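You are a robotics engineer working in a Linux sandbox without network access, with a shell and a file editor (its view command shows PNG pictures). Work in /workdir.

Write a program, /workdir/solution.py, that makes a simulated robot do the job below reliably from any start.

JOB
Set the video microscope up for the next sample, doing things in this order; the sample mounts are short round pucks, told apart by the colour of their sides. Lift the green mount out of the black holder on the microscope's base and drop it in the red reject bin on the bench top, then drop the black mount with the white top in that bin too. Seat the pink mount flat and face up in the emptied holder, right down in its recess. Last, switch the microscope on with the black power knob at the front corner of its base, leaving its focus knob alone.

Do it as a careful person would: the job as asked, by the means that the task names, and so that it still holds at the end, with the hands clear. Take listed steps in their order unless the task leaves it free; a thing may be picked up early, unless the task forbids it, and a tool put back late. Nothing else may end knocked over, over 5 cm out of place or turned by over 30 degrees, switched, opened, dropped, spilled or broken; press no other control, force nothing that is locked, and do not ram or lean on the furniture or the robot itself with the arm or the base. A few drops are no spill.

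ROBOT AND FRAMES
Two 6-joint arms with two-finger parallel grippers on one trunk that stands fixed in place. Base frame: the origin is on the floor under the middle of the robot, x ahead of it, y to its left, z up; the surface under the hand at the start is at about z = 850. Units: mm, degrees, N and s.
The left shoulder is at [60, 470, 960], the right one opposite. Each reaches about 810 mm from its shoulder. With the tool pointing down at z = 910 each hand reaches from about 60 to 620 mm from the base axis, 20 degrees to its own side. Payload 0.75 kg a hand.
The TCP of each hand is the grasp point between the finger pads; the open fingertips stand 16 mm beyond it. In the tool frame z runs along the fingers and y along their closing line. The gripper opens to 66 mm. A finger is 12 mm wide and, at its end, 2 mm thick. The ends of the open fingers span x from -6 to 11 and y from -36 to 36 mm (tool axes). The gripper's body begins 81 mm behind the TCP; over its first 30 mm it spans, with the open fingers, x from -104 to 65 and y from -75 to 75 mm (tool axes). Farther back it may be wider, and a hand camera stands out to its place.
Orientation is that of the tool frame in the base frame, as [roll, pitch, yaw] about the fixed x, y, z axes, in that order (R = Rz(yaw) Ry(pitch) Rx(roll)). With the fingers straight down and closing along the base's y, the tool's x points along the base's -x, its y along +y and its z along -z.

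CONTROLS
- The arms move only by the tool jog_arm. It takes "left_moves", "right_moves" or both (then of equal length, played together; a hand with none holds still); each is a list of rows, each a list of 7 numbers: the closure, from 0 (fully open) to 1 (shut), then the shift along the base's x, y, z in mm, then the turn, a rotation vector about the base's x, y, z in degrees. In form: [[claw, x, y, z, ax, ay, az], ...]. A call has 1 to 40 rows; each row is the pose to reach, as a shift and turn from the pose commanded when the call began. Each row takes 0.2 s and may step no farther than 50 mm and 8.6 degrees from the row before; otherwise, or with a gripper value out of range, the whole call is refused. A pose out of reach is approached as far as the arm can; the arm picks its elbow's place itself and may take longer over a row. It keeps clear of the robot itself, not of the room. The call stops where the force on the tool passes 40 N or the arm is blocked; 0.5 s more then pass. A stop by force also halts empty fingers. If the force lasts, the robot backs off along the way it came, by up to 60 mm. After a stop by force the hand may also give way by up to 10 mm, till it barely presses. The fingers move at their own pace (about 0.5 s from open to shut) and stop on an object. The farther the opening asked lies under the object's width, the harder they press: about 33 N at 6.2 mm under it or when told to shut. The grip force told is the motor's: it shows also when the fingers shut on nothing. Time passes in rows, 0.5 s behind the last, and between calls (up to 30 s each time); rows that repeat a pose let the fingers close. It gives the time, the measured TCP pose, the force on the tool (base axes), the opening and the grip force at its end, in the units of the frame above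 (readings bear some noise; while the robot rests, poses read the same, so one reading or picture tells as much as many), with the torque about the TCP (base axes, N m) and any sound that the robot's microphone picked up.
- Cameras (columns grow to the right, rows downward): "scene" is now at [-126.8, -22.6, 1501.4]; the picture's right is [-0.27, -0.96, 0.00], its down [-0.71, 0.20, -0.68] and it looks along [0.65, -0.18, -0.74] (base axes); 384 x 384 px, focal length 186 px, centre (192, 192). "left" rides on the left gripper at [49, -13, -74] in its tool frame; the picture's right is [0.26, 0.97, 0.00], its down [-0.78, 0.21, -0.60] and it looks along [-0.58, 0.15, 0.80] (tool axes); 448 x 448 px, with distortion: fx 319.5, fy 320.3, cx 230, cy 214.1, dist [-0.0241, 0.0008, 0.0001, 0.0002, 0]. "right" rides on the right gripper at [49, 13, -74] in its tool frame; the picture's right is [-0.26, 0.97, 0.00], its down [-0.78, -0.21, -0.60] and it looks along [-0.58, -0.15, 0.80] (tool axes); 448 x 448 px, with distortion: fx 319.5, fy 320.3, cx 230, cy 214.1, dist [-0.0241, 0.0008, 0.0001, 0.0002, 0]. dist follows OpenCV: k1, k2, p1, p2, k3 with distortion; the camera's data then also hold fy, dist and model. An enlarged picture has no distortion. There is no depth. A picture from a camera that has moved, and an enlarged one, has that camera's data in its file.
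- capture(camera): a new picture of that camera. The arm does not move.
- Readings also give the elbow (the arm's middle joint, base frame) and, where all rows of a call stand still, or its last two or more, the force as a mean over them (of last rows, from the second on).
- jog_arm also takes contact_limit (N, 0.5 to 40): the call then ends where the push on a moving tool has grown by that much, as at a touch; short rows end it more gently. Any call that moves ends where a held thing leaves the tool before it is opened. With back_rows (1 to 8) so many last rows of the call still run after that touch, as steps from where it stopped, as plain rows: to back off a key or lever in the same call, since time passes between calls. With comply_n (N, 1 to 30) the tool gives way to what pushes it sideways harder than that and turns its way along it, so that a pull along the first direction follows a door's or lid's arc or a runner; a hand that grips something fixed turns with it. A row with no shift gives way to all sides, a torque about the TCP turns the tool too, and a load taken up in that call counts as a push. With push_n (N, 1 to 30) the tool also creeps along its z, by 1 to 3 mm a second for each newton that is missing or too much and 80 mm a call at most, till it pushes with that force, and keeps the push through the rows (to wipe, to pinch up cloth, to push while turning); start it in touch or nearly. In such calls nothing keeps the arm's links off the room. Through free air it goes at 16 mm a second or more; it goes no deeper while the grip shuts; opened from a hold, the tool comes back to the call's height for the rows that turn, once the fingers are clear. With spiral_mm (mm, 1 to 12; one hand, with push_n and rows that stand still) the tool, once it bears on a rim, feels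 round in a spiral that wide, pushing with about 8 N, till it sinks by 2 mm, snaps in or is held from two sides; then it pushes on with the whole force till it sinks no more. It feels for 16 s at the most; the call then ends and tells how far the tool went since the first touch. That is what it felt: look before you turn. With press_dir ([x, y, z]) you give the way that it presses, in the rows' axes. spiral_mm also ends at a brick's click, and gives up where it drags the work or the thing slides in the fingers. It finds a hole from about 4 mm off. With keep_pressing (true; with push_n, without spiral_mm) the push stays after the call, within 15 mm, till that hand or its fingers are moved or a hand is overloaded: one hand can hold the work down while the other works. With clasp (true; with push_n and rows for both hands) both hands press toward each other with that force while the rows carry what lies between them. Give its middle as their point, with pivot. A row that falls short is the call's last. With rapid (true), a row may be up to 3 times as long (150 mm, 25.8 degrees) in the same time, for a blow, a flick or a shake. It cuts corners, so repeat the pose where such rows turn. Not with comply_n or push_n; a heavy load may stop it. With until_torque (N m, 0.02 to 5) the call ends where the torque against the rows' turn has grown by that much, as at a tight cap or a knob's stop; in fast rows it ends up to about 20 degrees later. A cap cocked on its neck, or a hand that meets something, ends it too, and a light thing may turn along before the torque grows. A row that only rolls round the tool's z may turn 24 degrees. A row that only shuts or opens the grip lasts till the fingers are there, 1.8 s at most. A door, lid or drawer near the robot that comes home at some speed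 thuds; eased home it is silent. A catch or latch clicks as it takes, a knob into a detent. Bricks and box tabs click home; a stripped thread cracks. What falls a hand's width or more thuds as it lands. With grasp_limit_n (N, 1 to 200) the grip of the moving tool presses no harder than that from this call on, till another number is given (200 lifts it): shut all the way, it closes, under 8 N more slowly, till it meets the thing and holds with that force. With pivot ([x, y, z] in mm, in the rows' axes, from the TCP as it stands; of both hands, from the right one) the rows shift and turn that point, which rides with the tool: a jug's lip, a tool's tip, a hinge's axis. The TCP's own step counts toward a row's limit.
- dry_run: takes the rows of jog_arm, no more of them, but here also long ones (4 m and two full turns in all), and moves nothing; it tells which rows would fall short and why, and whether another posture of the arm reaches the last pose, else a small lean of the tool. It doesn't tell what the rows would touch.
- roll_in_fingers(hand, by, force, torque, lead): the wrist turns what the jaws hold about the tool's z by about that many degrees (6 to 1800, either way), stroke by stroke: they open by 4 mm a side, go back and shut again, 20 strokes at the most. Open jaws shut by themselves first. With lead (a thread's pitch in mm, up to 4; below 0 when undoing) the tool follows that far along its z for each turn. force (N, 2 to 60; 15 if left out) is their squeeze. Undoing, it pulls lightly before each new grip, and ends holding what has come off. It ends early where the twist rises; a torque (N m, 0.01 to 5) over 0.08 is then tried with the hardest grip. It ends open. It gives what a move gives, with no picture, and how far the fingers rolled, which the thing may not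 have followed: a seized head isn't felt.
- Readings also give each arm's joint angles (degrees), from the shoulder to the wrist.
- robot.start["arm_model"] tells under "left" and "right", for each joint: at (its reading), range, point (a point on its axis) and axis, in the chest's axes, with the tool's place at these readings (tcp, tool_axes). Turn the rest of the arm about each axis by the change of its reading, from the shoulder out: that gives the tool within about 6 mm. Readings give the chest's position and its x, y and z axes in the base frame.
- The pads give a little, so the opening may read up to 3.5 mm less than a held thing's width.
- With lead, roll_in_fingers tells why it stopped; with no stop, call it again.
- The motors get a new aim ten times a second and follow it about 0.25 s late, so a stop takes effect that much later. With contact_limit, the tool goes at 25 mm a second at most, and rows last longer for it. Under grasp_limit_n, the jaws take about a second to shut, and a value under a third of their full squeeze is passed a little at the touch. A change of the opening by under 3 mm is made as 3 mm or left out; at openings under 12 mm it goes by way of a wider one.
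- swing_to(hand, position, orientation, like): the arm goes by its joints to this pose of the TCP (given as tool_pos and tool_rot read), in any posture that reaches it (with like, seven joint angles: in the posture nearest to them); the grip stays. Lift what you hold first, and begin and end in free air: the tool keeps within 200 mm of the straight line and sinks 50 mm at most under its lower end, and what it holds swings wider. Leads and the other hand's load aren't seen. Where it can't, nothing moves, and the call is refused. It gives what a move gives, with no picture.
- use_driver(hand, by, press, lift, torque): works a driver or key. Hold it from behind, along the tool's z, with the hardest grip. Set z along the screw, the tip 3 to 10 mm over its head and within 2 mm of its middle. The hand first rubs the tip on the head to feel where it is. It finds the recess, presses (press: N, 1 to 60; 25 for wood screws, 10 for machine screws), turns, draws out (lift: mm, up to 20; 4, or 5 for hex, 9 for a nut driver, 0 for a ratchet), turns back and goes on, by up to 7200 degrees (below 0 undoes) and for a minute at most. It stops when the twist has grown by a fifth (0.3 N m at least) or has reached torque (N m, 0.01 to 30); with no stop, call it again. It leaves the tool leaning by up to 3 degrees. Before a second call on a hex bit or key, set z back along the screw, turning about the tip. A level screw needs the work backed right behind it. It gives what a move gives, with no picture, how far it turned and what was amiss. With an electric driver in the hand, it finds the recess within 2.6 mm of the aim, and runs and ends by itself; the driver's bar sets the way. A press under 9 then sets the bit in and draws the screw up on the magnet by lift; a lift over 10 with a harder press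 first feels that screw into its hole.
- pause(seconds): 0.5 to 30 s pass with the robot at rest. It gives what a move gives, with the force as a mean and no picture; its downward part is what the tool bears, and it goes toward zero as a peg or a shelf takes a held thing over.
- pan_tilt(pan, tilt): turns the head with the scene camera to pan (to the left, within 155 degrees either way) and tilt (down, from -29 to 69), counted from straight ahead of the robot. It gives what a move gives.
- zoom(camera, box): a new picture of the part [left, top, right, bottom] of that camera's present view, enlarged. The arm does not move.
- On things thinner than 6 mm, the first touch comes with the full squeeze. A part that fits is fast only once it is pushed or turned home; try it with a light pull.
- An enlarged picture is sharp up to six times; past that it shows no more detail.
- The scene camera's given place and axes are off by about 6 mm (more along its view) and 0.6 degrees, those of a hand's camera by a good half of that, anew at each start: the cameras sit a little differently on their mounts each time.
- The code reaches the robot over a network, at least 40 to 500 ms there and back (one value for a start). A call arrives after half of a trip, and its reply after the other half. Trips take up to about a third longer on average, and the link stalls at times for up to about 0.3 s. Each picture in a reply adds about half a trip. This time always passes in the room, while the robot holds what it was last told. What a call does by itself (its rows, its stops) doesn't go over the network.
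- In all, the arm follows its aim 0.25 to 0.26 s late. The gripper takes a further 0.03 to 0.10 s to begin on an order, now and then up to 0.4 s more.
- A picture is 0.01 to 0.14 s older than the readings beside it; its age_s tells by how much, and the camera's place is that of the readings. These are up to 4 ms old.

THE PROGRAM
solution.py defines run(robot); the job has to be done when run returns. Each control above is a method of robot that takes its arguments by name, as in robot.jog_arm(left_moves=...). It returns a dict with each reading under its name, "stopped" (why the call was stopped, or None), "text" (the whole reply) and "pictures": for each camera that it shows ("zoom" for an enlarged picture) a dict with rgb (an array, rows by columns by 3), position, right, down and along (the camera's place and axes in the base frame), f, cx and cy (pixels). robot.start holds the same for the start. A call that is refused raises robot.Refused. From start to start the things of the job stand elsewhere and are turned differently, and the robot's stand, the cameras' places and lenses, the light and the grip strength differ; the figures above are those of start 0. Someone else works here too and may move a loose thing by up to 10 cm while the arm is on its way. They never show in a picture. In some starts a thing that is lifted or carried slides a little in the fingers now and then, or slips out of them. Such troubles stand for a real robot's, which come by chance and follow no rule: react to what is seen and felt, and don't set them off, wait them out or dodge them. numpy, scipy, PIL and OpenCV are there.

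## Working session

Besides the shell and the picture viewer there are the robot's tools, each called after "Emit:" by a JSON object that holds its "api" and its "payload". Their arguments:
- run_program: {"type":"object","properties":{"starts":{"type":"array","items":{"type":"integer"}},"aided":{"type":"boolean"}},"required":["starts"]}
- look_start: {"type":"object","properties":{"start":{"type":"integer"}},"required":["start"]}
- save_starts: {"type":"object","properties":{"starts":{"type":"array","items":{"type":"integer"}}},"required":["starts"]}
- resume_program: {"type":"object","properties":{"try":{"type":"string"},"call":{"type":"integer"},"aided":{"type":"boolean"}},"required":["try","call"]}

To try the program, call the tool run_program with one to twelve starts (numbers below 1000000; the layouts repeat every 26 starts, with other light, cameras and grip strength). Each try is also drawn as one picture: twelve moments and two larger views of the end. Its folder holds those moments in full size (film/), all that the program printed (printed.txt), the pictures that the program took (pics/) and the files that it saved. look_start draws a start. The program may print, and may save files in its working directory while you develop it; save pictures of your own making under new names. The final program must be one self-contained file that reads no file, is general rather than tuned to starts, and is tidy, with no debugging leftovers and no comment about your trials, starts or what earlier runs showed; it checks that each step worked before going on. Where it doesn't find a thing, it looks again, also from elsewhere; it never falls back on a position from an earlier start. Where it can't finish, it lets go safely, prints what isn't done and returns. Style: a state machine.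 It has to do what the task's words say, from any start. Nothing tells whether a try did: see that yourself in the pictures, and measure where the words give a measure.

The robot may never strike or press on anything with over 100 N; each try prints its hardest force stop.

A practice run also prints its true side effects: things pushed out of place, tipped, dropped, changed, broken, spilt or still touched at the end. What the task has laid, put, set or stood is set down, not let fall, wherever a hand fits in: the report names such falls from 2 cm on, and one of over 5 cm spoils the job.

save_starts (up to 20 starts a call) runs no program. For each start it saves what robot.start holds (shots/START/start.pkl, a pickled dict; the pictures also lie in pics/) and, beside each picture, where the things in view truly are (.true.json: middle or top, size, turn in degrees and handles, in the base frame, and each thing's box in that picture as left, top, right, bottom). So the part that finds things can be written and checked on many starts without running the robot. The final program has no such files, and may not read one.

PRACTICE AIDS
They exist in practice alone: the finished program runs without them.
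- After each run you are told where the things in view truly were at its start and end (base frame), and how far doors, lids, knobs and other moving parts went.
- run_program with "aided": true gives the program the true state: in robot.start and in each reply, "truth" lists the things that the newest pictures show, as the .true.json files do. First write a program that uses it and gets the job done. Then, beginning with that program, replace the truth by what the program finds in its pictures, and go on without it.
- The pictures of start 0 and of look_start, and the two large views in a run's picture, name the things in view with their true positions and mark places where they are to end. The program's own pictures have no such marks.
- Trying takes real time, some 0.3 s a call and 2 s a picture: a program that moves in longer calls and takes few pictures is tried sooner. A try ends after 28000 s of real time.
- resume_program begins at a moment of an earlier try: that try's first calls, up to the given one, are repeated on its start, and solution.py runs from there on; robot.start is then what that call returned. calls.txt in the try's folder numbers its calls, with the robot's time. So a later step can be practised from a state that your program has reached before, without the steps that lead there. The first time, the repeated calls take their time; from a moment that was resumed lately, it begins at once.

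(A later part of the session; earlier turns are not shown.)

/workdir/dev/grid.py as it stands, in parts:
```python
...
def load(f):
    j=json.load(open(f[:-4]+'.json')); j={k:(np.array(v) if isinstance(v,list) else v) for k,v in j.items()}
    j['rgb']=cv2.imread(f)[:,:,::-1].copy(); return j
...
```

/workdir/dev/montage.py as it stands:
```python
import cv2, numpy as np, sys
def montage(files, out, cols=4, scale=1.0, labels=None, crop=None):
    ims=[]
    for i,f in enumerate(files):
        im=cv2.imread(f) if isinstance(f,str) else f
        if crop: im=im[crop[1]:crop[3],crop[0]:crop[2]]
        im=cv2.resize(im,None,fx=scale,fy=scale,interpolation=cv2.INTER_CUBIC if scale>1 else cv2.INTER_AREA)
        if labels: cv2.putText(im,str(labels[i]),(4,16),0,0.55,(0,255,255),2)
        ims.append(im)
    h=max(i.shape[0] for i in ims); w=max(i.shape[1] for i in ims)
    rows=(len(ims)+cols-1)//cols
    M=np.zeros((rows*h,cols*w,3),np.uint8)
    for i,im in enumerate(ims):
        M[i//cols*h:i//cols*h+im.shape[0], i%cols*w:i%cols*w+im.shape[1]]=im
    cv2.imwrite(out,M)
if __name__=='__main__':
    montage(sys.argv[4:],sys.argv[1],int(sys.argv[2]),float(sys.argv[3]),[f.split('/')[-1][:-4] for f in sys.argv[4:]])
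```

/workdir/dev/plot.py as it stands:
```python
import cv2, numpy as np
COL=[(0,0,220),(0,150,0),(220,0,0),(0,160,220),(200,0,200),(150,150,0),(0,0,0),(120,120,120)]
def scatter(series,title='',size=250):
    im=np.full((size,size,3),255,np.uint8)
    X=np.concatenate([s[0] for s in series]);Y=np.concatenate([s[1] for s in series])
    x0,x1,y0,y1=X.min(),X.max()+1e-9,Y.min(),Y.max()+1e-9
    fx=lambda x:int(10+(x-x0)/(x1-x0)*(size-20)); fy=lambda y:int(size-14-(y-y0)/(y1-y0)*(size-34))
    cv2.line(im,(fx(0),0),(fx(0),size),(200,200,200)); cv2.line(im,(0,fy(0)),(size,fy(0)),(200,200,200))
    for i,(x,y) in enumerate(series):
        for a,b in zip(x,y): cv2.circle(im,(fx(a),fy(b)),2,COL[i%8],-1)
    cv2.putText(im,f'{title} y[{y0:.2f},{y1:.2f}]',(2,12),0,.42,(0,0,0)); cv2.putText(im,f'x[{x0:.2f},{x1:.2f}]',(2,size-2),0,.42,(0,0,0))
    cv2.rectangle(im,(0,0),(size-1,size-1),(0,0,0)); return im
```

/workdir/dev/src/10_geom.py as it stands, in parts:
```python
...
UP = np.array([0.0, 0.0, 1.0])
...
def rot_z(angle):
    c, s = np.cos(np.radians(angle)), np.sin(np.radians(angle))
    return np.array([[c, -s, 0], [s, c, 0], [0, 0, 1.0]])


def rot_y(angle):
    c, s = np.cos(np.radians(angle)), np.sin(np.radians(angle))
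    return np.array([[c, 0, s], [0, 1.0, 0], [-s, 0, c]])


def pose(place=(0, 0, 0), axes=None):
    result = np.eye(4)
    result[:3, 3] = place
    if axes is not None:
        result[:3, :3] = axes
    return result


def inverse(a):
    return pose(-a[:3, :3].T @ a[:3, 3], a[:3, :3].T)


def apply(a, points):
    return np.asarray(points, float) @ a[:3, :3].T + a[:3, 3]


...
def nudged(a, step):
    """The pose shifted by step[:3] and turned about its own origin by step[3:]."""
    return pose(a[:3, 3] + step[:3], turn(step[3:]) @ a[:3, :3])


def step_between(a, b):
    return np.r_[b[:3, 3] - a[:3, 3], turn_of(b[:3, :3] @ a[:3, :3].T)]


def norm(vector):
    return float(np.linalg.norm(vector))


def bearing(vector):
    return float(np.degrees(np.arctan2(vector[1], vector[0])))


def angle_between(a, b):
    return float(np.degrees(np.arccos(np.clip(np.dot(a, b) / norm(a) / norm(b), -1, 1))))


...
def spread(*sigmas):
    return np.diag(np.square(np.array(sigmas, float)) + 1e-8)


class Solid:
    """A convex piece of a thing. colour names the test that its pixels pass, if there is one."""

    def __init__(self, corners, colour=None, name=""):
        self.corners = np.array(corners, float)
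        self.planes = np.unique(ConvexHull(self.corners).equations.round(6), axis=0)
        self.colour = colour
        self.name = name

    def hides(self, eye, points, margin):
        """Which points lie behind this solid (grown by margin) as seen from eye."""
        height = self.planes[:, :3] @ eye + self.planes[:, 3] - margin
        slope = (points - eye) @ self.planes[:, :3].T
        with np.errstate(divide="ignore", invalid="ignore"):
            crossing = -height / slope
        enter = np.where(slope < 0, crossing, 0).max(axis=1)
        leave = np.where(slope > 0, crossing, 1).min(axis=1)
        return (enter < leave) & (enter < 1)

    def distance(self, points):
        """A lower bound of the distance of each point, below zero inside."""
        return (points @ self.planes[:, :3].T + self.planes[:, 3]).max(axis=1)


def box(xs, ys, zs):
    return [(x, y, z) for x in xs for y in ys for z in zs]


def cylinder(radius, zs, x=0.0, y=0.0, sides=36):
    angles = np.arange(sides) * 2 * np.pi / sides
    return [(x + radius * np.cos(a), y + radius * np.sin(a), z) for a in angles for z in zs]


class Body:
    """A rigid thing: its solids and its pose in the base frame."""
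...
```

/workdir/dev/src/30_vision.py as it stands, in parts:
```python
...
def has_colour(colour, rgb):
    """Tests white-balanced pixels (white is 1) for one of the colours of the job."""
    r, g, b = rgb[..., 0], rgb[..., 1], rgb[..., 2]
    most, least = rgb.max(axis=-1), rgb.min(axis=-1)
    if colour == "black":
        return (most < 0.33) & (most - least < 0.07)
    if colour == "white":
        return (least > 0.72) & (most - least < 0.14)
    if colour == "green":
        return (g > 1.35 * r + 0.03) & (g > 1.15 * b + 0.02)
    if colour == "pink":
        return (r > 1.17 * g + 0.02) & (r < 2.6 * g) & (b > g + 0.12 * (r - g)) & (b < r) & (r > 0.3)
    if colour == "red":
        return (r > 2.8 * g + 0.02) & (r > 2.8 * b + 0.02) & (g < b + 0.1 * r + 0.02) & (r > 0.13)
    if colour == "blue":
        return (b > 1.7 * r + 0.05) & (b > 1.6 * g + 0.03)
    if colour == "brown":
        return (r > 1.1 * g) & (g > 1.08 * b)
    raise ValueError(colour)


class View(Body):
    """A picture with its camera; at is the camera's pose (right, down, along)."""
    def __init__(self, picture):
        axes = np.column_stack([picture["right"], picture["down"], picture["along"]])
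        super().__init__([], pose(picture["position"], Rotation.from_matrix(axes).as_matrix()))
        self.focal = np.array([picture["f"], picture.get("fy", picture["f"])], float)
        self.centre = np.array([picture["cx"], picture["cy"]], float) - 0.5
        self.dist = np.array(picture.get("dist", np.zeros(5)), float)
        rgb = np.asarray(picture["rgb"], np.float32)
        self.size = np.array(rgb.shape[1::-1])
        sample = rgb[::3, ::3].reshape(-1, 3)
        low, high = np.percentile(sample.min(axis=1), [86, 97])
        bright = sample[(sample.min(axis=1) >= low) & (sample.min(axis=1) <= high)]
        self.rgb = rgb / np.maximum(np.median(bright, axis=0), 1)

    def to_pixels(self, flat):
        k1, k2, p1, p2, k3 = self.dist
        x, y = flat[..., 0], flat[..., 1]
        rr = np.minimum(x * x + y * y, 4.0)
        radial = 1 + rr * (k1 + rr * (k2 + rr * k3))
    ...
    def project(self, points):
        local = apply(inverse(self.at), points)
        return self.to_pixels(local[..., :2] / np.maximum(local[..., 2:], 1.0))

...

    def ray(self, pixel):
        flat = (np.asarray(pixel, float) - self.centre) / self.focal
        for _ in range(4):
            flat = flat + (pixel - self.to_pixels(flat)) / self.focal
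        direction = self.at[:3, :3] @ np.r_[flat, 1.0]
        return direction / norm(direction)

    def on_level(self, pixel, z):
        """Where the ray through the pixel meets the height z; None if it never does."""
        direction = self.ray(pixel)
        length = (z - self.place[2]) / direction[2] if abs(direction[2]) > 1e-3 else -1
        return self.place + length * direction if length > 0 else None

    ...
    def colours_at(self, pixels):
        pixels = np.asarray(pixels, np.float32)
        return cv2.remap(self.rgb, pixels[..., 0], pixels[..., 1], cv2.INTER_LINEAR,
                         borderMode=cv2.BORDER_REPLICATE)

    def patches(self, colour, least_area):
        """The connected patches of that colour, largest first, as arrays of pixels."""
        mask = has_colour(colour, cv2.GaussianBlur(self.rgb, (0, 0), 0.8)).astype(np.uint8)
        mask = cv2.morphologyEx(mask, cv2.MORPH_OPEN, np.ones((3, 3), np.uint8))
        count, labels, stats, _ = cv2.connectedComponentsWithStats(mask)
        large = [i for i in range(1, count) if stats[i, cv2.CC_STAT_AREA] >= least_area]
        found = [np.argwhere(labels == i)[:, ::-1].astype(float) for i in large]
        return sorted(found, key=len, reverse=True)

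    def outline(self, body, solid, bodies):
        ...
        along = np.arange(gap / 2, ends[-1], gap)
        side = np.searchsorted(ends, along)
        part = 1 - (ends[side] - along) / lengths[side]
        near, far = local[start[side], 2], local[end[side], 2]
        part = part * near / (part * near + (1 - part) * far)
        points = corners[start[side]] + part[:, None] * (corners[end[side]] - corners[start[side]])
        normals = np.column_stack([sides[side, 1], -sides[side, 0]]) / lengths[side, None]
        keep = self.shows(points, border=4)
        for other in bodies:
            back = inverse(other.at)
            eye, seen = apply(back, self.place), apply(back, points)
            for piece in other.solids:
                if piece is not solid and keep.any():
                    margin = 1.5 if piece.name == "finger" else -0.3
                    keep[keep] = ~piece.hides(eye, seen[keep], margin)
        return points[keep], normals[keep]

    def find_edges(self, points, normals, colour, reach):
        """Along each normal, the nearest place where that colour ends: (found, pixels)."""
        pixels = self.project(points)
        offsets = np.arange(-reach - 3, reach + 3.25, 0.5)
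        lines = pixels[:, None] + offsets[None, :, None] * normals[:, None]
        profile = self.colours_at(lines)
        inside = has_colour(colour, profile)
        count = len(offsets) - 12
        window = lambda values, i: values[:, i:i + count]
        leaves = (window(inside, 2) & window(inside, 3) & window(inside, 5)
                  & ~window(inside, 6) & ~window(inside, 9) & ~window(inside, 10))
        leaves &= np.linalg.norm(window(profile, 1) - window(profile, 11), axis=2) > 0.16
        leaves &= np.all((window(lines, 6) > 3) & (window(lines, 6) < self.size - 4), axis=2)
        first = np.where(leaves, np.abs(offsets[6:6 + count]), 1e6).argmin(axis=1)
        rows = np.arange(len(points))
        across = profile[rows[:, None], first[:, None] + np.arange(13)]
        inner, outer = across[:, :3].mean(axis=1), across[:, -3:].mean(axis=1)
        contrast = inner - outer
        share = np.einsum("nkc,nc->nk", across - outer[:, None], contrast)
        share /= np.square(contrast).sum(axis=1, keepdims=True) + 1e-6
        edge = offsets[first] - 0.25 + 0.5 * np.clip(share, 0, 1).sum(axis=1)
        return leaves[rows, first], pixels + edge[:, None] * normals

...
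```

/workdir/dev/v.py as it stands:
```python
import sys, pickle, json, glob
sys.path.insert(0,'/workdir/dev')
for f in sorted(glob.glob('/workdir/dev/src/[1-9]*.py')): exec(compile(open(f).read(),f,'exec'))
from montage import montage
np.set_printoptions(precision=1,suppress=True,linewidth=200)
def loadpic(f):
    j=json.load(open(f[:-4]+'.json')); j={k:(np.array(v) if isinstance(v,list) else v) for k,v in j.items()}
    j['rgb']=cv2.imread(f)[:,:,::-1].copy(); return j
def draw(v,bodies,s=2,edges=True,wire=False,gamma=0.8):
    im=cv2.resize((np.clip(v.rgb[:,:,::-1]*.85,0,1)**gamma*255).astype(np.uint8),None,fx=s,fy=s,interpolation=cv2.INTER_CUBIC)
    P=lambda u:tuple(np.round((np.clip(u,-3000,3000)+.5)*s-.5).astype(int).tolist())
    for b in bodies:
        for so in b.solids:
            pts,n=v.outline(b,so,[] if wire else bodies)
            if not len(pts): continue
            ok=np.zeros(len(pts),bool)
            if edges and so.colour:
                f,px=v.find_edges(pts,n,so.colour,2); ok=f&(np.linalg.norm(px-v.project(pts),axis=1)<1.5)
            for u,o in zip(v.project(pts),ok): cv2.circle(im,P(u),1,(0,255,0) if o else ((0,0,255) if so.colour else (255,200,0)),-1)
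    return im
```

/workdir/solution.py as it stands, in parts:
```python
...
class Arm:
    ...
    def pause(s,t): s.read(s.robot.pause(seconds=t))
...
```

```bash
cd /workdir/dev
cd src; python3 - <<'E'
s=open('10_geom.py').read()
a=s.index("class Solid:"); b=s.index("def box(")
s=s[:a]+'''class Solid:
    """A convex piece of a thing. colour names the test that its pixels pass, if there is one."""

    def __init__(self, corners, colour=None, name=""):
        self.corners = np.array(corners, float)
        self.planes = np.unique(ConvexHull(self.corners).equations.round(6), axis=0)
        self.middle = self.corners.mean(axis=0)
        self.radius = np.linalg.norm(self.corners - self.middle, axis=1).max()
        self.colour = colour
        self.name = name

    def entry(self, eye, rays, margin=0.0):
        """How many times its length each ray goes before it enters the solid grown by margin."""
        result = np.full(len(rays), np.inf)
        off_axis = np.linalg.norm(np.cross(self.middle - eye, rays), axis=1)
        near = off_axis < (self.radius + 2 * abs(margin)) * np.linalg.norm(rays, axis=1)
        if near.any():
            height = self.planes[:, :3] @ eye + self.planes[:, 3] - margin
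            slope = rays[near] @ self.planes[:, :3].T
            slope[slope == 0] = 1e-9
            enter = np.where(slope < 0, -height / slope, 0).max(axis=1)
            leave = np.where(slope > 0, -height / slope, np.inf).min(axis=1)
            result[near] = np.where(enter < leave, enter, np.inf)
        return result

    def distance(self, points):
        """A lower bound of the distance of each point, below zero inside."""
        return (points @ self.planes[:, :3].T + self.planes[:, 3]).max(axis=1)


'''+s[b:]
open('10_geom.py','w').write(s)

s=open('30_vision.py').read()
s=s.replace('''        self.rgb = rgb / np.maximum(np.median(bright, axis=0), 1)
''','''        self.rgb = rgb / np.maximum(np.median(bright, axis=0), 1)
        self.riders = []    # bodies that move with the camera, posed in its frame

    def riding(self):
        return [Body(rider.solids, self.at @ rider.at) for rider in self.riders]
''')
a=s.index("    def ray(self"); b=s.index("    def on_level")
s=s[:a]+'''    def ray(self, pixels):
        pixels = np.asarray(pixels, float)
        flat = (pixels - self.centre) / self.focal
        for _ in range(4):
            flat = flat + (pixels - self.to_pixels(flat)) / self.focal
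        direction = np.concatenate([flat, np.ones_like(flat[..., :1])], axis=-1) @ self.at[:3, :3].T
        return direction / np.linalg.norm(direction, axis=-1, keepdims=True)

'''+s[b:]
s=s.replace('''np.uint8)
        mask = cv2.morphologyEx''','''np.uint8)
        for rider in self.riding():
            for solid in rider.solids:
                hull = cv2.convexHull(self.project(apply(rider.at, solid.corners)).astype(np.int32))
                cv2.fillConvexPoly(mask, hull, 0)
                cv2.polylines(mask, [hull], True, 0, 8)
        mask = cv2.morphologyEx''')
a=s.index("        for other in bodies:\n            back"); b=s.index("    def find_edges")
s=s[:a]+'''        beside = points + (normals @ self.at[:3, :2].T) * near[:, None] * 2.5 / self.focal[0]
        for other, margin in [(b, -0.3) for b in bodies] + [(b, 1.5) for b in self.riding()]:
            eye = apply(inverse(other.at), self.place)
            rays, past = (points - self.place) @ other.at[:3, :3], (beside - self.place) @ other.at[:3, :3]
            for piece in other.solids:
                if piece is not solid and keep.any():
                    keep[keep] = piece.entry(eye, rays[keep], margin) >= 1
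                    if piece.colour == solid.colour:
                        keep[keep] = np.isinf(piece.entry(eye, past[keep]))
        return points[keep], normals[keep]

    def likeness(self, body, bodies, ignore_dark=False):
        """How well the picture shows the body where it is posed, from 1 down, and which share of
        it is in sight. With ignore_dark, dark pixels count as an arm that hides it."""
        corners = self.project(np.vstack([apply(body.at, s.corners) for s in body.solids]))
        low, high = corners.min(axis=0), corners.max(axis=0)
        grid = np.linspace(low - 0.15 * (high - low), high + 0.15 * (high - low), 44)
        pixels = np.stack(np.meshgrid(grid[:, 0], grid[:, 1]), axis=-1)
        colours = self.colours_at(pixels).reshape(-1, 3)
        pixels = pixels.reshape(-1, 2)
        rays = self.ray(pixels)
        nearest, front = np.full(len(rays), np.inf), np.full(len(rays), "", object)
        covered, own = np.zeros(len(rays), bool), np.zeros(len(rays), bool)
        others = [(b, 0.0) for b in bodies if b is not body] + [(b, 1.0) for b in self.riding()]
        for other, margin in [(body, 0.0)] + others:
            eye = apply(inverse(other.at), self.place)
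            for piece in other.solids:
                depth = piece.entry(eye, rays @ other.at[:3, :3], margin)
                first = depth < nearest
                nearest[first], front[first], own[first] = depth[first], piece.colour, other is body
                covered |= first & (other is body)
        main = body.solids[0].colour
        open_view = np.all((pixels >= 0) & (pixels <= self.size - 1), axis=1)
        if ignore_dark:
            open_view &= ~has_colour("dark", colours) | (own & (front == "black"))
        seen = own & open_view
        right = sum((seen & (front == c) & has_colour(c, colours)).sum() * (1.0 if c == main else 0.4)
                    for c in set(front[own]) if c)
        total = (seen & (front == main)).sum() + 0.4 * (seen & (front != main)).sum()
        spill = (open_view & ~own & (front != main) & (front != None) & has_colour(main, colours)).sum()
        spill += (open_view & ~own & (front == None) & has_colour(main, colours)).sum() * (main != "black")
        return right / max(total + spill, 1), seen.sum() / max(covered.sum(), 1)

'''+s[b:]
s=s.replace('''    if colour == "white":''','''    if colour == "dark":
        return (most < 0.45) & (most - least < 0.08)
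    if colour == "white":''')
open('30_vision.py','w').write(s)
E
cat > 20_models.py <<'E'
# ------------------------------------------------------------------------------------------
# Shapes of the things of the job and of the hand
# ------------------------------------------------------------------------------------------

BENCH_Z = 850.0
MOUNT_RADIUS, MOUNT_HEIGHT = 19.0, 25.0

# The microscope's frame has its origin on the bench under the holder, x toward its back.
BASE_TOP, RECESS_FLOOR, HOLDER_TOP, RECESS_HALF = 35.0, 41.0, 44.7, 22.0
BASE_XS, BASE_YS = (-143, 222), (-219, 115)
POWER_KNOB = (-100.0, 70.0, BASE_TOP)
CAPTURE_BUTTON = (-100.0, -170.0, 43.0)
KNOB_OFF, KNOB_ON = 45.0, -45.0
BAR_TOP = 23.5

BIN_HEIGHT = 100.0
BIN_XS, BIN_YS = (-104, 105), (-70, 70)


def knob_solids(at, name):
    return [Solid(apply(at, cylinder(16.2, (0, 7.2))), "black", name),
            Solid(apply(at, box((-15.8, 15.8), (-3.8, 3.8), (6, BAR_TOP))), "black", name + " bar")]


def microscope_solids():
    outer, inner, wall = (-29.2, 29.2), RECESS_HALF, (RECESS_FLOOR - 1, HOLDER_TOP)
    holder = [box(outer, outer, (BASE_TOP, RECESS_FLOOR))]
    for side in ((inner, outer[1]), (outer[0], -inner)):
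        holder += [box(side, outer, wall), box(outer, side, wall)]
    return [Solid(corners, "black", "holder") for corners in holder] + [
        Solid(box(BASE_XS, BASE_YS, (0, BASE_TOP)), None, "base"),
        Solid(cylinder(34, (169, 189)), None, "ring light"),
        Solid(cylinder(21.6, (189, 345)), "black", "tube"),
        Solid(box((-26, 26), (-26, 26), (345, 400)), None, "head"),
        Solid(box((10, 175), (-25, 25), (200, 290)), None, "clamp"),
        Solid(cylinder(13, (BASE_TOP, 460), 150, sides=8), None, "post"),
        Solid(box((142.2, 151), (-248, -70.1), (99.3, 237.7)), "black", "monitor"),
        Solid(box((149, 167), (-178.2, -139.9), (BASE_TOP, 140)), "black", "monitor"),
        Solid(cylinder(10.7, (38, 46), *CAPTURE_BUTTON[:2]), "blue", "button"),
        *knob_solids(pose((0, -120, BASE_TOP), rot_z(60)), "focus")]


def bin_solids():
    """An open parts bin; its low end is toward its own x."""
    (back, front), (right, left) = BIN_XS, BIN_YS
    profile = ((back, 0), (back, BIN_HEIGHT), (65, BIN_HEIGHT), (front, 55), (front, 0))
    pieces = [box(BIN_XS, BIN_YS, (0, 3)), box((back, back + 3), BIN_YS, (0, BIN_HEIGHT)),
              box((front - 3, front), BIN_YS, (0, 55))]
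    for ys in ((right - 1, right + 3), (left - 3, left + 1)):
        pieces.append([(x, y, z) for x, z in profile for y in ys])
    return [Solid(corners, "red", "bin") for corners in pieces]


class Mount(Body):
    """A sample mount; its frame is at its middle, with z toward its face."""

    def __init__(self, colour, at):
        half = MOUNT_HEIGHT / 2
        if colour in ("green", "black"):
            solids = [Solid(cylinder(MOUNT_RADIUS, (-half, half - 2.2)), colour, colour),
                      Solid(cylinder(MOUNT_RADIUS - 0.3, (half - 2.2, half + 0.5)), "white", colour)]
        else:
            solids = [Solid(cylinder(MOUNT_RADIUS, (-half, half)), colour, colour)]
        super().__init__(solids, at)
        self.colour = colour

    @property
    def axis(self):
        return self.at[:3, 2]

    @property
    def lying(self):
        return abs(self.axis[2]) < 0.5

    @property
    def depth(self):
        """How far its lowest point is below its middle."""
        upright = min(abs(self.axis[2]), 1.0)
        return MOUNT_HEIGHT / 2 * upright + MOUNT_RADIUS * np.sqrt(1 - upright ** 2)


def finger_solids(opening, colour=None):
    solids = []
    for side in (-1, 1):
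        tip, waist, root = (box(xs, [side * (opening / 2 + y) for y in ys], (z,)) for xs, ys, z in (
            ((-1.8, 8.1), (0, 1.7), 16), ((-18.3, 16.9), (4.5, 23.4), -30), ((-30, 26), (5, 30), -60)))
        solids += [Solid(tip + waist, colour, "finger"), Solid(waist + root, None, "finger")]
    return solids


def skin(corners, gap):
    """Points over a solid given by eight corners in the order of box()."""
    grid = np.array(corners, float).reshape(2, 2, 2, 3)
    for axis in range(3):
        low, high = np.take(grid, 0, axis), np.take(grid, 1, axis)
        count = int(np.linalg.norm(high - low, axis=-1).max() // gap) + 2
        grid = np.moveaxis(np.linspace(low, high, count), 0, axis)
    inner = np.zeros(grid.shape[:3], bool)
    inner[1:-1, 1:-1, 1:-1] = True
    return grid[~inner]


def hand_points(opening, camera):
    """Points over the whole hand, in the tool frame; camera is the hand camera's pose there."""
    block = pose((-82.5, 0, -104.7), rot_y(25))
    parts = [skin(solid.corners, 9) for solid in finger_solids(opening)]
    parts += [skin(box((-22, 22), (s * opening / 2, s * (opening / 2 + 26)), (-81, -60)), 14) for s in (-1, 1)]
    parts += [skin(box((-25, 28), (-75, 75), (-122, -81)), 14),
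              skin(box((-32, 32), (-35, 35), (-235, -122)), 24),
              skin(apply(block, box((-21, 21), (-21, 21), (-23, 0))), 11),
              skin(apply(camera, box((-8, 8), (-8, 8), (-16, 0))), 9)]
    return np.vstack(parts)


E
cat > 40_arm.py <<'E'
# ------------------------------------------------------------------------------------------
# One arm: kinematics, what its pictures tell of its true pose, and moves against its friction
# ------------------------------------------------------------------------------------------

UPPER_ARM, FOREARM, HAND = np.array([59.55, 0.0, 300.0]), 300.0, 199.8
JOINT_LOW = np.array([-120, -60, 8, -160, 12, -168.0])
JOINT_HIGH = np.array([120, 68, 165, 160, 122, 168.0])
FULL_OPENING = 66.0

# A joint trails its command: by SAG at the middle of a dead band that is SLACK wide each way.
SAG = np.array([0.0, -1.15, -0.4, 0.0, 0.0, 0.0])
SLACK = np.array([0.18, 1.0, 0.45, 0.28, 0.28, 0.25])
FINE = np.array([0.03, 0.04, 0.06, 0.2, 0.12, 0.3])

# The readings' errors: joint offsets, a shift of the whole arm, and a rest that fades as it moves.
OFFSET_SIGMAS, SHIFT_SIGMAS = (2.0, 0.7, 0.7, 3.5, 1.5, 2.0), (9.0, 9.0, 2.0)
REST_SIGMAS = (1.5, 1.5, 1.5, 0.4, 0.4, 0.4)


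class Trouble(Exception):
    """A step did not work out; the job looks again and goes on from what it finds."""


class Arm:
    def __init__(self, robot, side):
        self.robot, self.side = robot, side
        self.sign = 1 if side == "right" else -1
        self.shoulder = np.array([60.0, -470.0 * self.sign, 960.0])
        self.error = np.zeros(15)
        self.doubt = spread(*OFFSET_SIGMAS, *SHIFT_SIGMAS, *REST_SIGMAS)
        self.slack = SLACK.copy()
        self.lead = np.zeros(6)     # where each joint's command lies in its dead band
        self.joints = None
        self.read(robot.start)
        self.joints_at_look = self.joints
        self.camera = inverse(self.forward(self.joints)) @ View(robot.start["pictures"][side]).at
        self.claw = 1 - min(self.opening / FULL_OPENING, 1.0)
        self.held = None            # the Mount in the fingers, posed in the tool frame

    # Kinematics

    def links(self, joints):
        """The elbow, the wrist and the tool's axes."""
        s = self.sign
        axes = rot_z(s * joints[0]) @ rot_y(joints[1])
        elbow = self.shoulder + axes @ UPPER_ARM
        axes = axes @ rot_y(joints[2])
        wrist = elbow + FOREARM * axes[:, 2]
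        return elbow, wrist, axes @ rot_z(s * joints[3]) @ rot_y(joints[4]) @ rot_z(s * joints[5])

    def forward(self, joints):
        _, wrist, axes = self.links(joints)
        return pose(wrist + HAND * axes[:, 2], axes)

    def stretch(self, at):
        return norm(at[:3, 3] - HAND * at[:3, 2] - self.shoulder)

    def solve(self, at):
        """The joint angles for a tool pose, elbow up and wrist bent forward; None if too far."""
        wrist = at[:3, 3] - HAND * at[:3, 2] - self.shoulder
        upper = norm(UPPER_ARM)
        cosine = (wrist @ wrist - upper ** 2 - FOREARM ** 2) / (2 * upper * FOREARM)
        if abs(cosine) >= 1:
            return None
        bend, crank = np.arccos(cosine), np.arctan2(UPPER_ARM[0], UPPER_ARM[2])
        shoulder = np.degrees(np.arctan2(norm(wrist[:2]), wrist[2]) - crank
                              - np.arctan2(FOREARM * np.sin(bend), upper + FOREARM * cosine))
        elbow = np.degrees(bend + crank)
        rest = (rot_z(bearing(wrist)) @ rot_y(shoulder + elbow)).T @ at[:3, :3]
        return np.array([self.sign * bearing(wrist), shoulder, elbow, self.sign * bearing(rest[:, 2]),
                         angle_between(rest[:, 2], UP), self.sign * bearing((-rest[2, 0], rest[2, 1]))])

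    def true_pose(self, joints, error=None):
        error = self.error if error is None else error
        return nudged(self.forward(joints + error[:6]), error[9:] + np.r_[error[6:9], 0, 0, 0])

    def joints_for(self, at):
        """The readings at which the tool truly has that pose; None where the arm should not go."""
        joints = self.solve(nudged(at, -self.error[9:] - np.r_[self.error[6:9], 0, 0, 0]))
        if joints is None:
            return None
        joints = joints - self.error[:6]
        return joints if np.all((joints > JOINT_LOW) & (joints < JOINT_HIGH)) else None

    @property
    def at(self):
        return self.true_pose(self.joints)

    # Readings and pictures

    def read(self, reply):
        axes = Rotation.from_euler("xyz", reply[self.side + "_tool_rot"], degrees=True).as_matrix()
        told = np.delete(np.array(reply[self.side + "_joint angles"], float), 2)
        joints = self.solve(pose(reply[self.side + "_tool_pos"], axes))
        if joints is None or np.abs(joints - told).max() > 2:
            joints = told
        self.joints = joints
        self.opening = float(reply[self.side + "_gripper_width"])

    def rest(self, seconds=0.5):
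        before = self.joints
        self.read(self.robot.pause(seconds=seconds))
        self.lead = np.clip(self.lead - (self.joints - before), -self.slack, self.slack)

    def take_view(self):
        """A picture of the hand camera, posed where the camera is believed to be."""
        self.rest()
        view = View(self.robot.capture(camera=self.side)["pictures"][self.side])
        keep = np.exp(-np.sqrt((norm(self.joints - self.joints_at_look) + 0.3) / 60))
        fade = np.r_[np.ones(9), np.full(6, keep)]
        self.error = self.error * fade
        self.doubt = self.doubt * np.outer(fade, fade)
        self.doubt[9:, 9:] += (1 - keep ** 2) * spread(*REST_SIGMAS)
        self.joints_at_look = self.joints
        view.at = self.at @ self.camera
        view.riders = [Body(finger_solids(self.opening), inverse(self.camera))]
        return view

    def camera_slopes(self):
        base = self.at @ self.camera
        return np.column_stack([step_between(base, self.true_pose(self.joints, self.error + step) @ self.camera)
                                for step in 0.01 * np.eye(15)]) / 0.01

    def camera_doubt(self):
        slopes = self.camera_slopes()
        return slopes @ self.doubt @ slopes.T

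    def learn(self, camera_at, remaining):
        """Takes in the camera's pose as fitted to a picture, with the covariance that remains."""
        slopes, before = self.camera_slopes(), self.camera_doubt()
        gain = self.doubt @ slopes.T @ np.linalg.inv(before)
        for _ in range(2):
            self.error = self.error + gain @ step_between(self.at @ self.camera, camera_at)
        self.doubt = self.doubt - gain @ (before - remaining) @ gain.T

    # Moves

    def line(self, start, goal, gap=10.0):
        """Joint angles along a straight move of the tool; None if it leaves the arm's range."""
        step = step_between(start, goal)
        count = int(max(norm(step[:3]) / gap, norm(step[3:]) / 4)) + 1
        path = [self.joints_for(nudged(start, step * (i + 1) / count)) for i in range(count)]
        if any(joints is None for joints in path):
            return None
        return None if count > 1 and np.abs(np.diff(path, axis=0)).max() > 30 else path

    def timed(self, path, speed):
        """The path cut into rows of at most speed mm, easing in and out."""
        path = np.array([self.joints, *path])
        poses = [self.forward(joints) for joints in path]
        steps = [step_between(a, b) for a, b in zip(poses, poses[1:])]
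        lengths = [max(norm(s[:3]), 5 * norm(s[3:]), 4 * np.abs(d).max(), 1e-6)
                   for s, d in zip(steps, np.diff(path, axis=0))]
        marks = np.r_[0, np.cumsum(lengths)]
        rows, done = [], 0.0
        while done < marks[-1]:
            done = min(done + min(speed, 5 + done, 2.5 + 0.45 * (marks[-1] - done)), marks[-1])
            rows.append(np.array([np.interp(done, marks, column) for column in path.T]))
        return rows

    def follow(self, path, speed=30.0, **limits):
        """Runs along a path of joint angles, each joint's command leading it through its friction.
        Returns why the robot stopped short, or None."""
        rows = self.timed(path, speed)
        while rows:
            start, lead_before = self.joints, self.lead
            aim, lead, heading = start.copy(), self.lead.copy(), np.zeros(6)
            origin = last = self.forward(start + lead + SAG)
            moves = []
            while rows and len(moves) < 36:
                going = np.abs(rows[0] - aim) > FINE
                heading[going] = np.sign(rows[0] - aim)[going]
                aim[going] = rows.pop(0)[going]
                lead[going] = (heading * self.slack)[going]
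                step = step_between(last, self.forward(aim + lead + SAG))
                pieces = int(max(norm(step[:3]) / 46, norm(step[3:]) / 8)) + 1
                for i in range(pieces):
                    row = step_between(origin, nudged(last, step * (i + 1) / pieces))
                    moves.append([float(value) for value in (self.claw, *row)])
                last = nudged(last, step)
            reply = self.robot.jog_arm(**{self.side + "_moves": moves + moves[-1:]}, **limits)
            self.read(reply)
            if reply["stopped"]:
                self.lead = np.zeros(6)
                return reply["stopped"]
            self.note_friction(start, lead_before, aim + lead, heading)
        return None

    def note_friction(self, start, lead_before, command, heading):
        """Keeps track of the dead bands from how each joint answered its command."""
        trailing = command - self.joints
        moved = (self.joints - start) * heading > FINE
        crossed = moved & (lead_before * heading < 0) & (np.abs(self.joints - start) < 6)
        stuck = ~moved & (trailing * heading > self.slack)
        extra = (trailing * heading - self.slack) / 2
        self.slack = np.clip(self.slack + np.where(crossed | stuck, 0.6 * extra, 0), 0.4 * SLACK, 1.8 * SLACK)
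        self.lead = np.where(moved, heading * self.slack, np.clip(trailing, -self.slack, self.slack))

    def run(self, path, speed=30.0):
        if path is None:
            raise Trouble(f"the {self.side} arm cannot reach there")
        stopped = self.follow(path, speed)
        if self.held and self.opening < MOUNT_HEIGHT - 6:
            colour, self.held = self.held.colour, None
            raise Trouble(f"the {colour} mount slipped out of the fingers")
        if stopped:
            raise Trouble(f"the {self.side} arm was stopped: {stopped}")

    def go(self, goal, speed=12.0, tolerance=3.0, tries=3):
        """A straight move, made good until the tool is within tolerance of the goal."""
        for _ in range(tries):
            self.run(self.line(self.at, goal), speed)
            if norm(self.at[:3, 3] - goal[:3, 3]) < tolerance:
                return

    def set_opening(self, opening):
        self.claw = float(1 - opening / FULL_OPENING)
        before = self.joints
        self.read(self.robot.jog_arm(**{self.side + "_moves": [[self.claw, 0, 0, 0, 0, 0, 0]] * 4}))
        self.lead = np.clip(self.lead - (self.joints - before), -self.slack, self.slack)


E
cd ..; cat > t5.py <<'E'
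exec(open('/workdir/dev/v.py').read())
import time
for s in (0,13,6):
    D=pickle.load(open(f'/workdir/runs/007_start{s}/data.pkl','rb'))
    class R: start=pickle.load(open(f'/workdir/shots/{s}/start.pkl','rb'))
    for h in ('left','right'):
        a=Arm(R,h); E=[]
        for p in D['pics']:
            if p['h']==h: E.append(step_between(a.camera,inverse(pose(p['p'],p['R']))@View(p['pic']).at))
        if E: print(s,h,np.mean(E,0).round(2).tolist(),np.std(E,0).round(2).tolist())
    for l in D['log'][:3]: print(a.solve(pose(l['p'],l['R'])) if l['h']=='right' else Arm(R,'left').solve(pose(l['p'],l['R'])),l['q'])
E
python3 t5.py
```

```text
0 left [0.15, 0.27, 0.68, -0.03, 0.02, 0.02] [0.14, 0.25, 0.12, 0.05, 0.02, 0.02]
0 right [-0.49, -0.06, 0.13, -0.04, 0.04, -0.04] [0.17, 0.11, 0.24, 0.03, 0.02, 0.03]
[ 46.9  11.   59.3   0.1 110.4   4.4] [ 46.9  11.   59.3   0.1 110.4   4.4]
[42.8 20.4 66.6 -0.1 83.8  0.1] [42.8 20.5 66.5 -0.1 83.9  0.1]
[ 56.1  20.   78.3 -15.   63.2  37.6] [ 56.1  20.   78.3 -14.9  63.3  37.5]
13 left [0.41, 0.07, 0.52, 0.09, -0.04, -0.11] [0.27, 0.23, 0.41, 0.05, 0.05, 0.04]
13 right [-0.16, -0.2, 0.44, -0.01, 0.0, -0.04] [0.16, 0.13, 0.19, 0.05, 0.06, 0.03]
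[ 41.3   3.1  69.7   0.  107.8   2. ] [ 41.3   3.1  69.8   0.1 107.8   1.9]
[ 39.7  21.8  49.1   0.1 109.7   0.1] [ 39.8  21.9  49.    0.1 109.8   0.1]
[39.6 14.9 77.8 -0.  79.7  0. ] [39.6 14.9 77.7  0.  79.9 -0.1]
6 left [-0.29, 0.11, -0.76, -0.08, 0.02, 0.04] [0.21, 0.19, 0.31, 0.04, 0.03, 0.03]
[ 18.4 -11.8  86.1  -0.2 106.5  -9.9] [ 18.4 -11.7  86.1  -0.2 106.6  -9.9]
[ 28.6   2.5  76.   -0.2 102.7   0.1] [ 28.6   2.5  76.   -0.2 102.7   0. ]
[43.9 11.2 79.4  0.  89.4 43.8] [43.9 11.2 79.5  0.  89.4 43.8]
```

```bash
cd /workdir; ls; ls dev src runs; wc -l src/*
```

```text
dev
pics
runs
shots
solution.py
start0
dev:
expbase.py
explib.py
fric.py
grid.py
ik.py
kin.py
m.png
m1.png
m2.png
montage.py
mount.pkl
p.png
plot.py
poses.pkl
src
t1.py
t2.py
t3.py
t4.py
t5.py
v.py

runs:
003_start19
004_start19
005_start19
006_start19
007_start0
007_start13
007_start6
wc: 'src/*': No such file or directory
```

```bash
cd /workdir; cat src/10_geom.py src/20_models.py
```

```text
cat: src/10_geom.py: No such file or directory
cat: src/20_models.py: No such file or directory
```

```bash
cd /workdir; cat src/30_vision.py
```

```text
cat: src/30_vision.py: No such file or directory
```

```bash
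cd /workdir; cat src/40_arm.py; cat dev/v.py
```

```text
import sys, pickle, json, glob
sys.path.insert(0,'/workdir/dev')
for f in sorted(glob.glob('/workdir/dev/src/[1-9]*.py')): exec(compile(open(f).read(),f,'exec'))
from montage import montage
np.set_printoptions(precision=1,suppress=True,linewidth=200)
def loadpic(f):
    j=json.load(open(f[:-4]+'.json')); j={k:(np.array(v) if isinstance(v,list) else v) for k,v in j.items()}
    j['rgb']=cv2.imread(f)[:,:,::-1].copy(); return j
def draw(v,bodies,s=2,edges=True,wire=False,gamma=0.8):
    im=cv2.resize((np.clip(v.rgb[:,:,::-1]*.85,0,1)**gamma*255).astype(np.uint8),None,fx=s,fy=s,interpolation=cv2.INTER_CUBIC)
    P=lambda u:tuple(np.round((np.clip(u,-3000,3000)+.5)*s-.5).astype(int).tolist())
    for b in bodies:
        for so in b.solids:
            pts,n=v.outline(b,so,[] if wire else bodies)
            if not len(pts): continue
            ok=np.zeros(len(pts),bool)
            if edges and so.colour:
                f,px=v.find_edges(pts,n,so.colour,2); ok=f&(np.linalg.norm(px-v.project(pts),axis=1)<1.5)
            for u,o in zip(v.project(pts),ok): cv2.circle(im,P(u),1,(0,255,0) if o else ((0,0,255) if so.colour else (255,200,0)),-1)
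    return imcat: src/40_arm.py: No such file or directory
```

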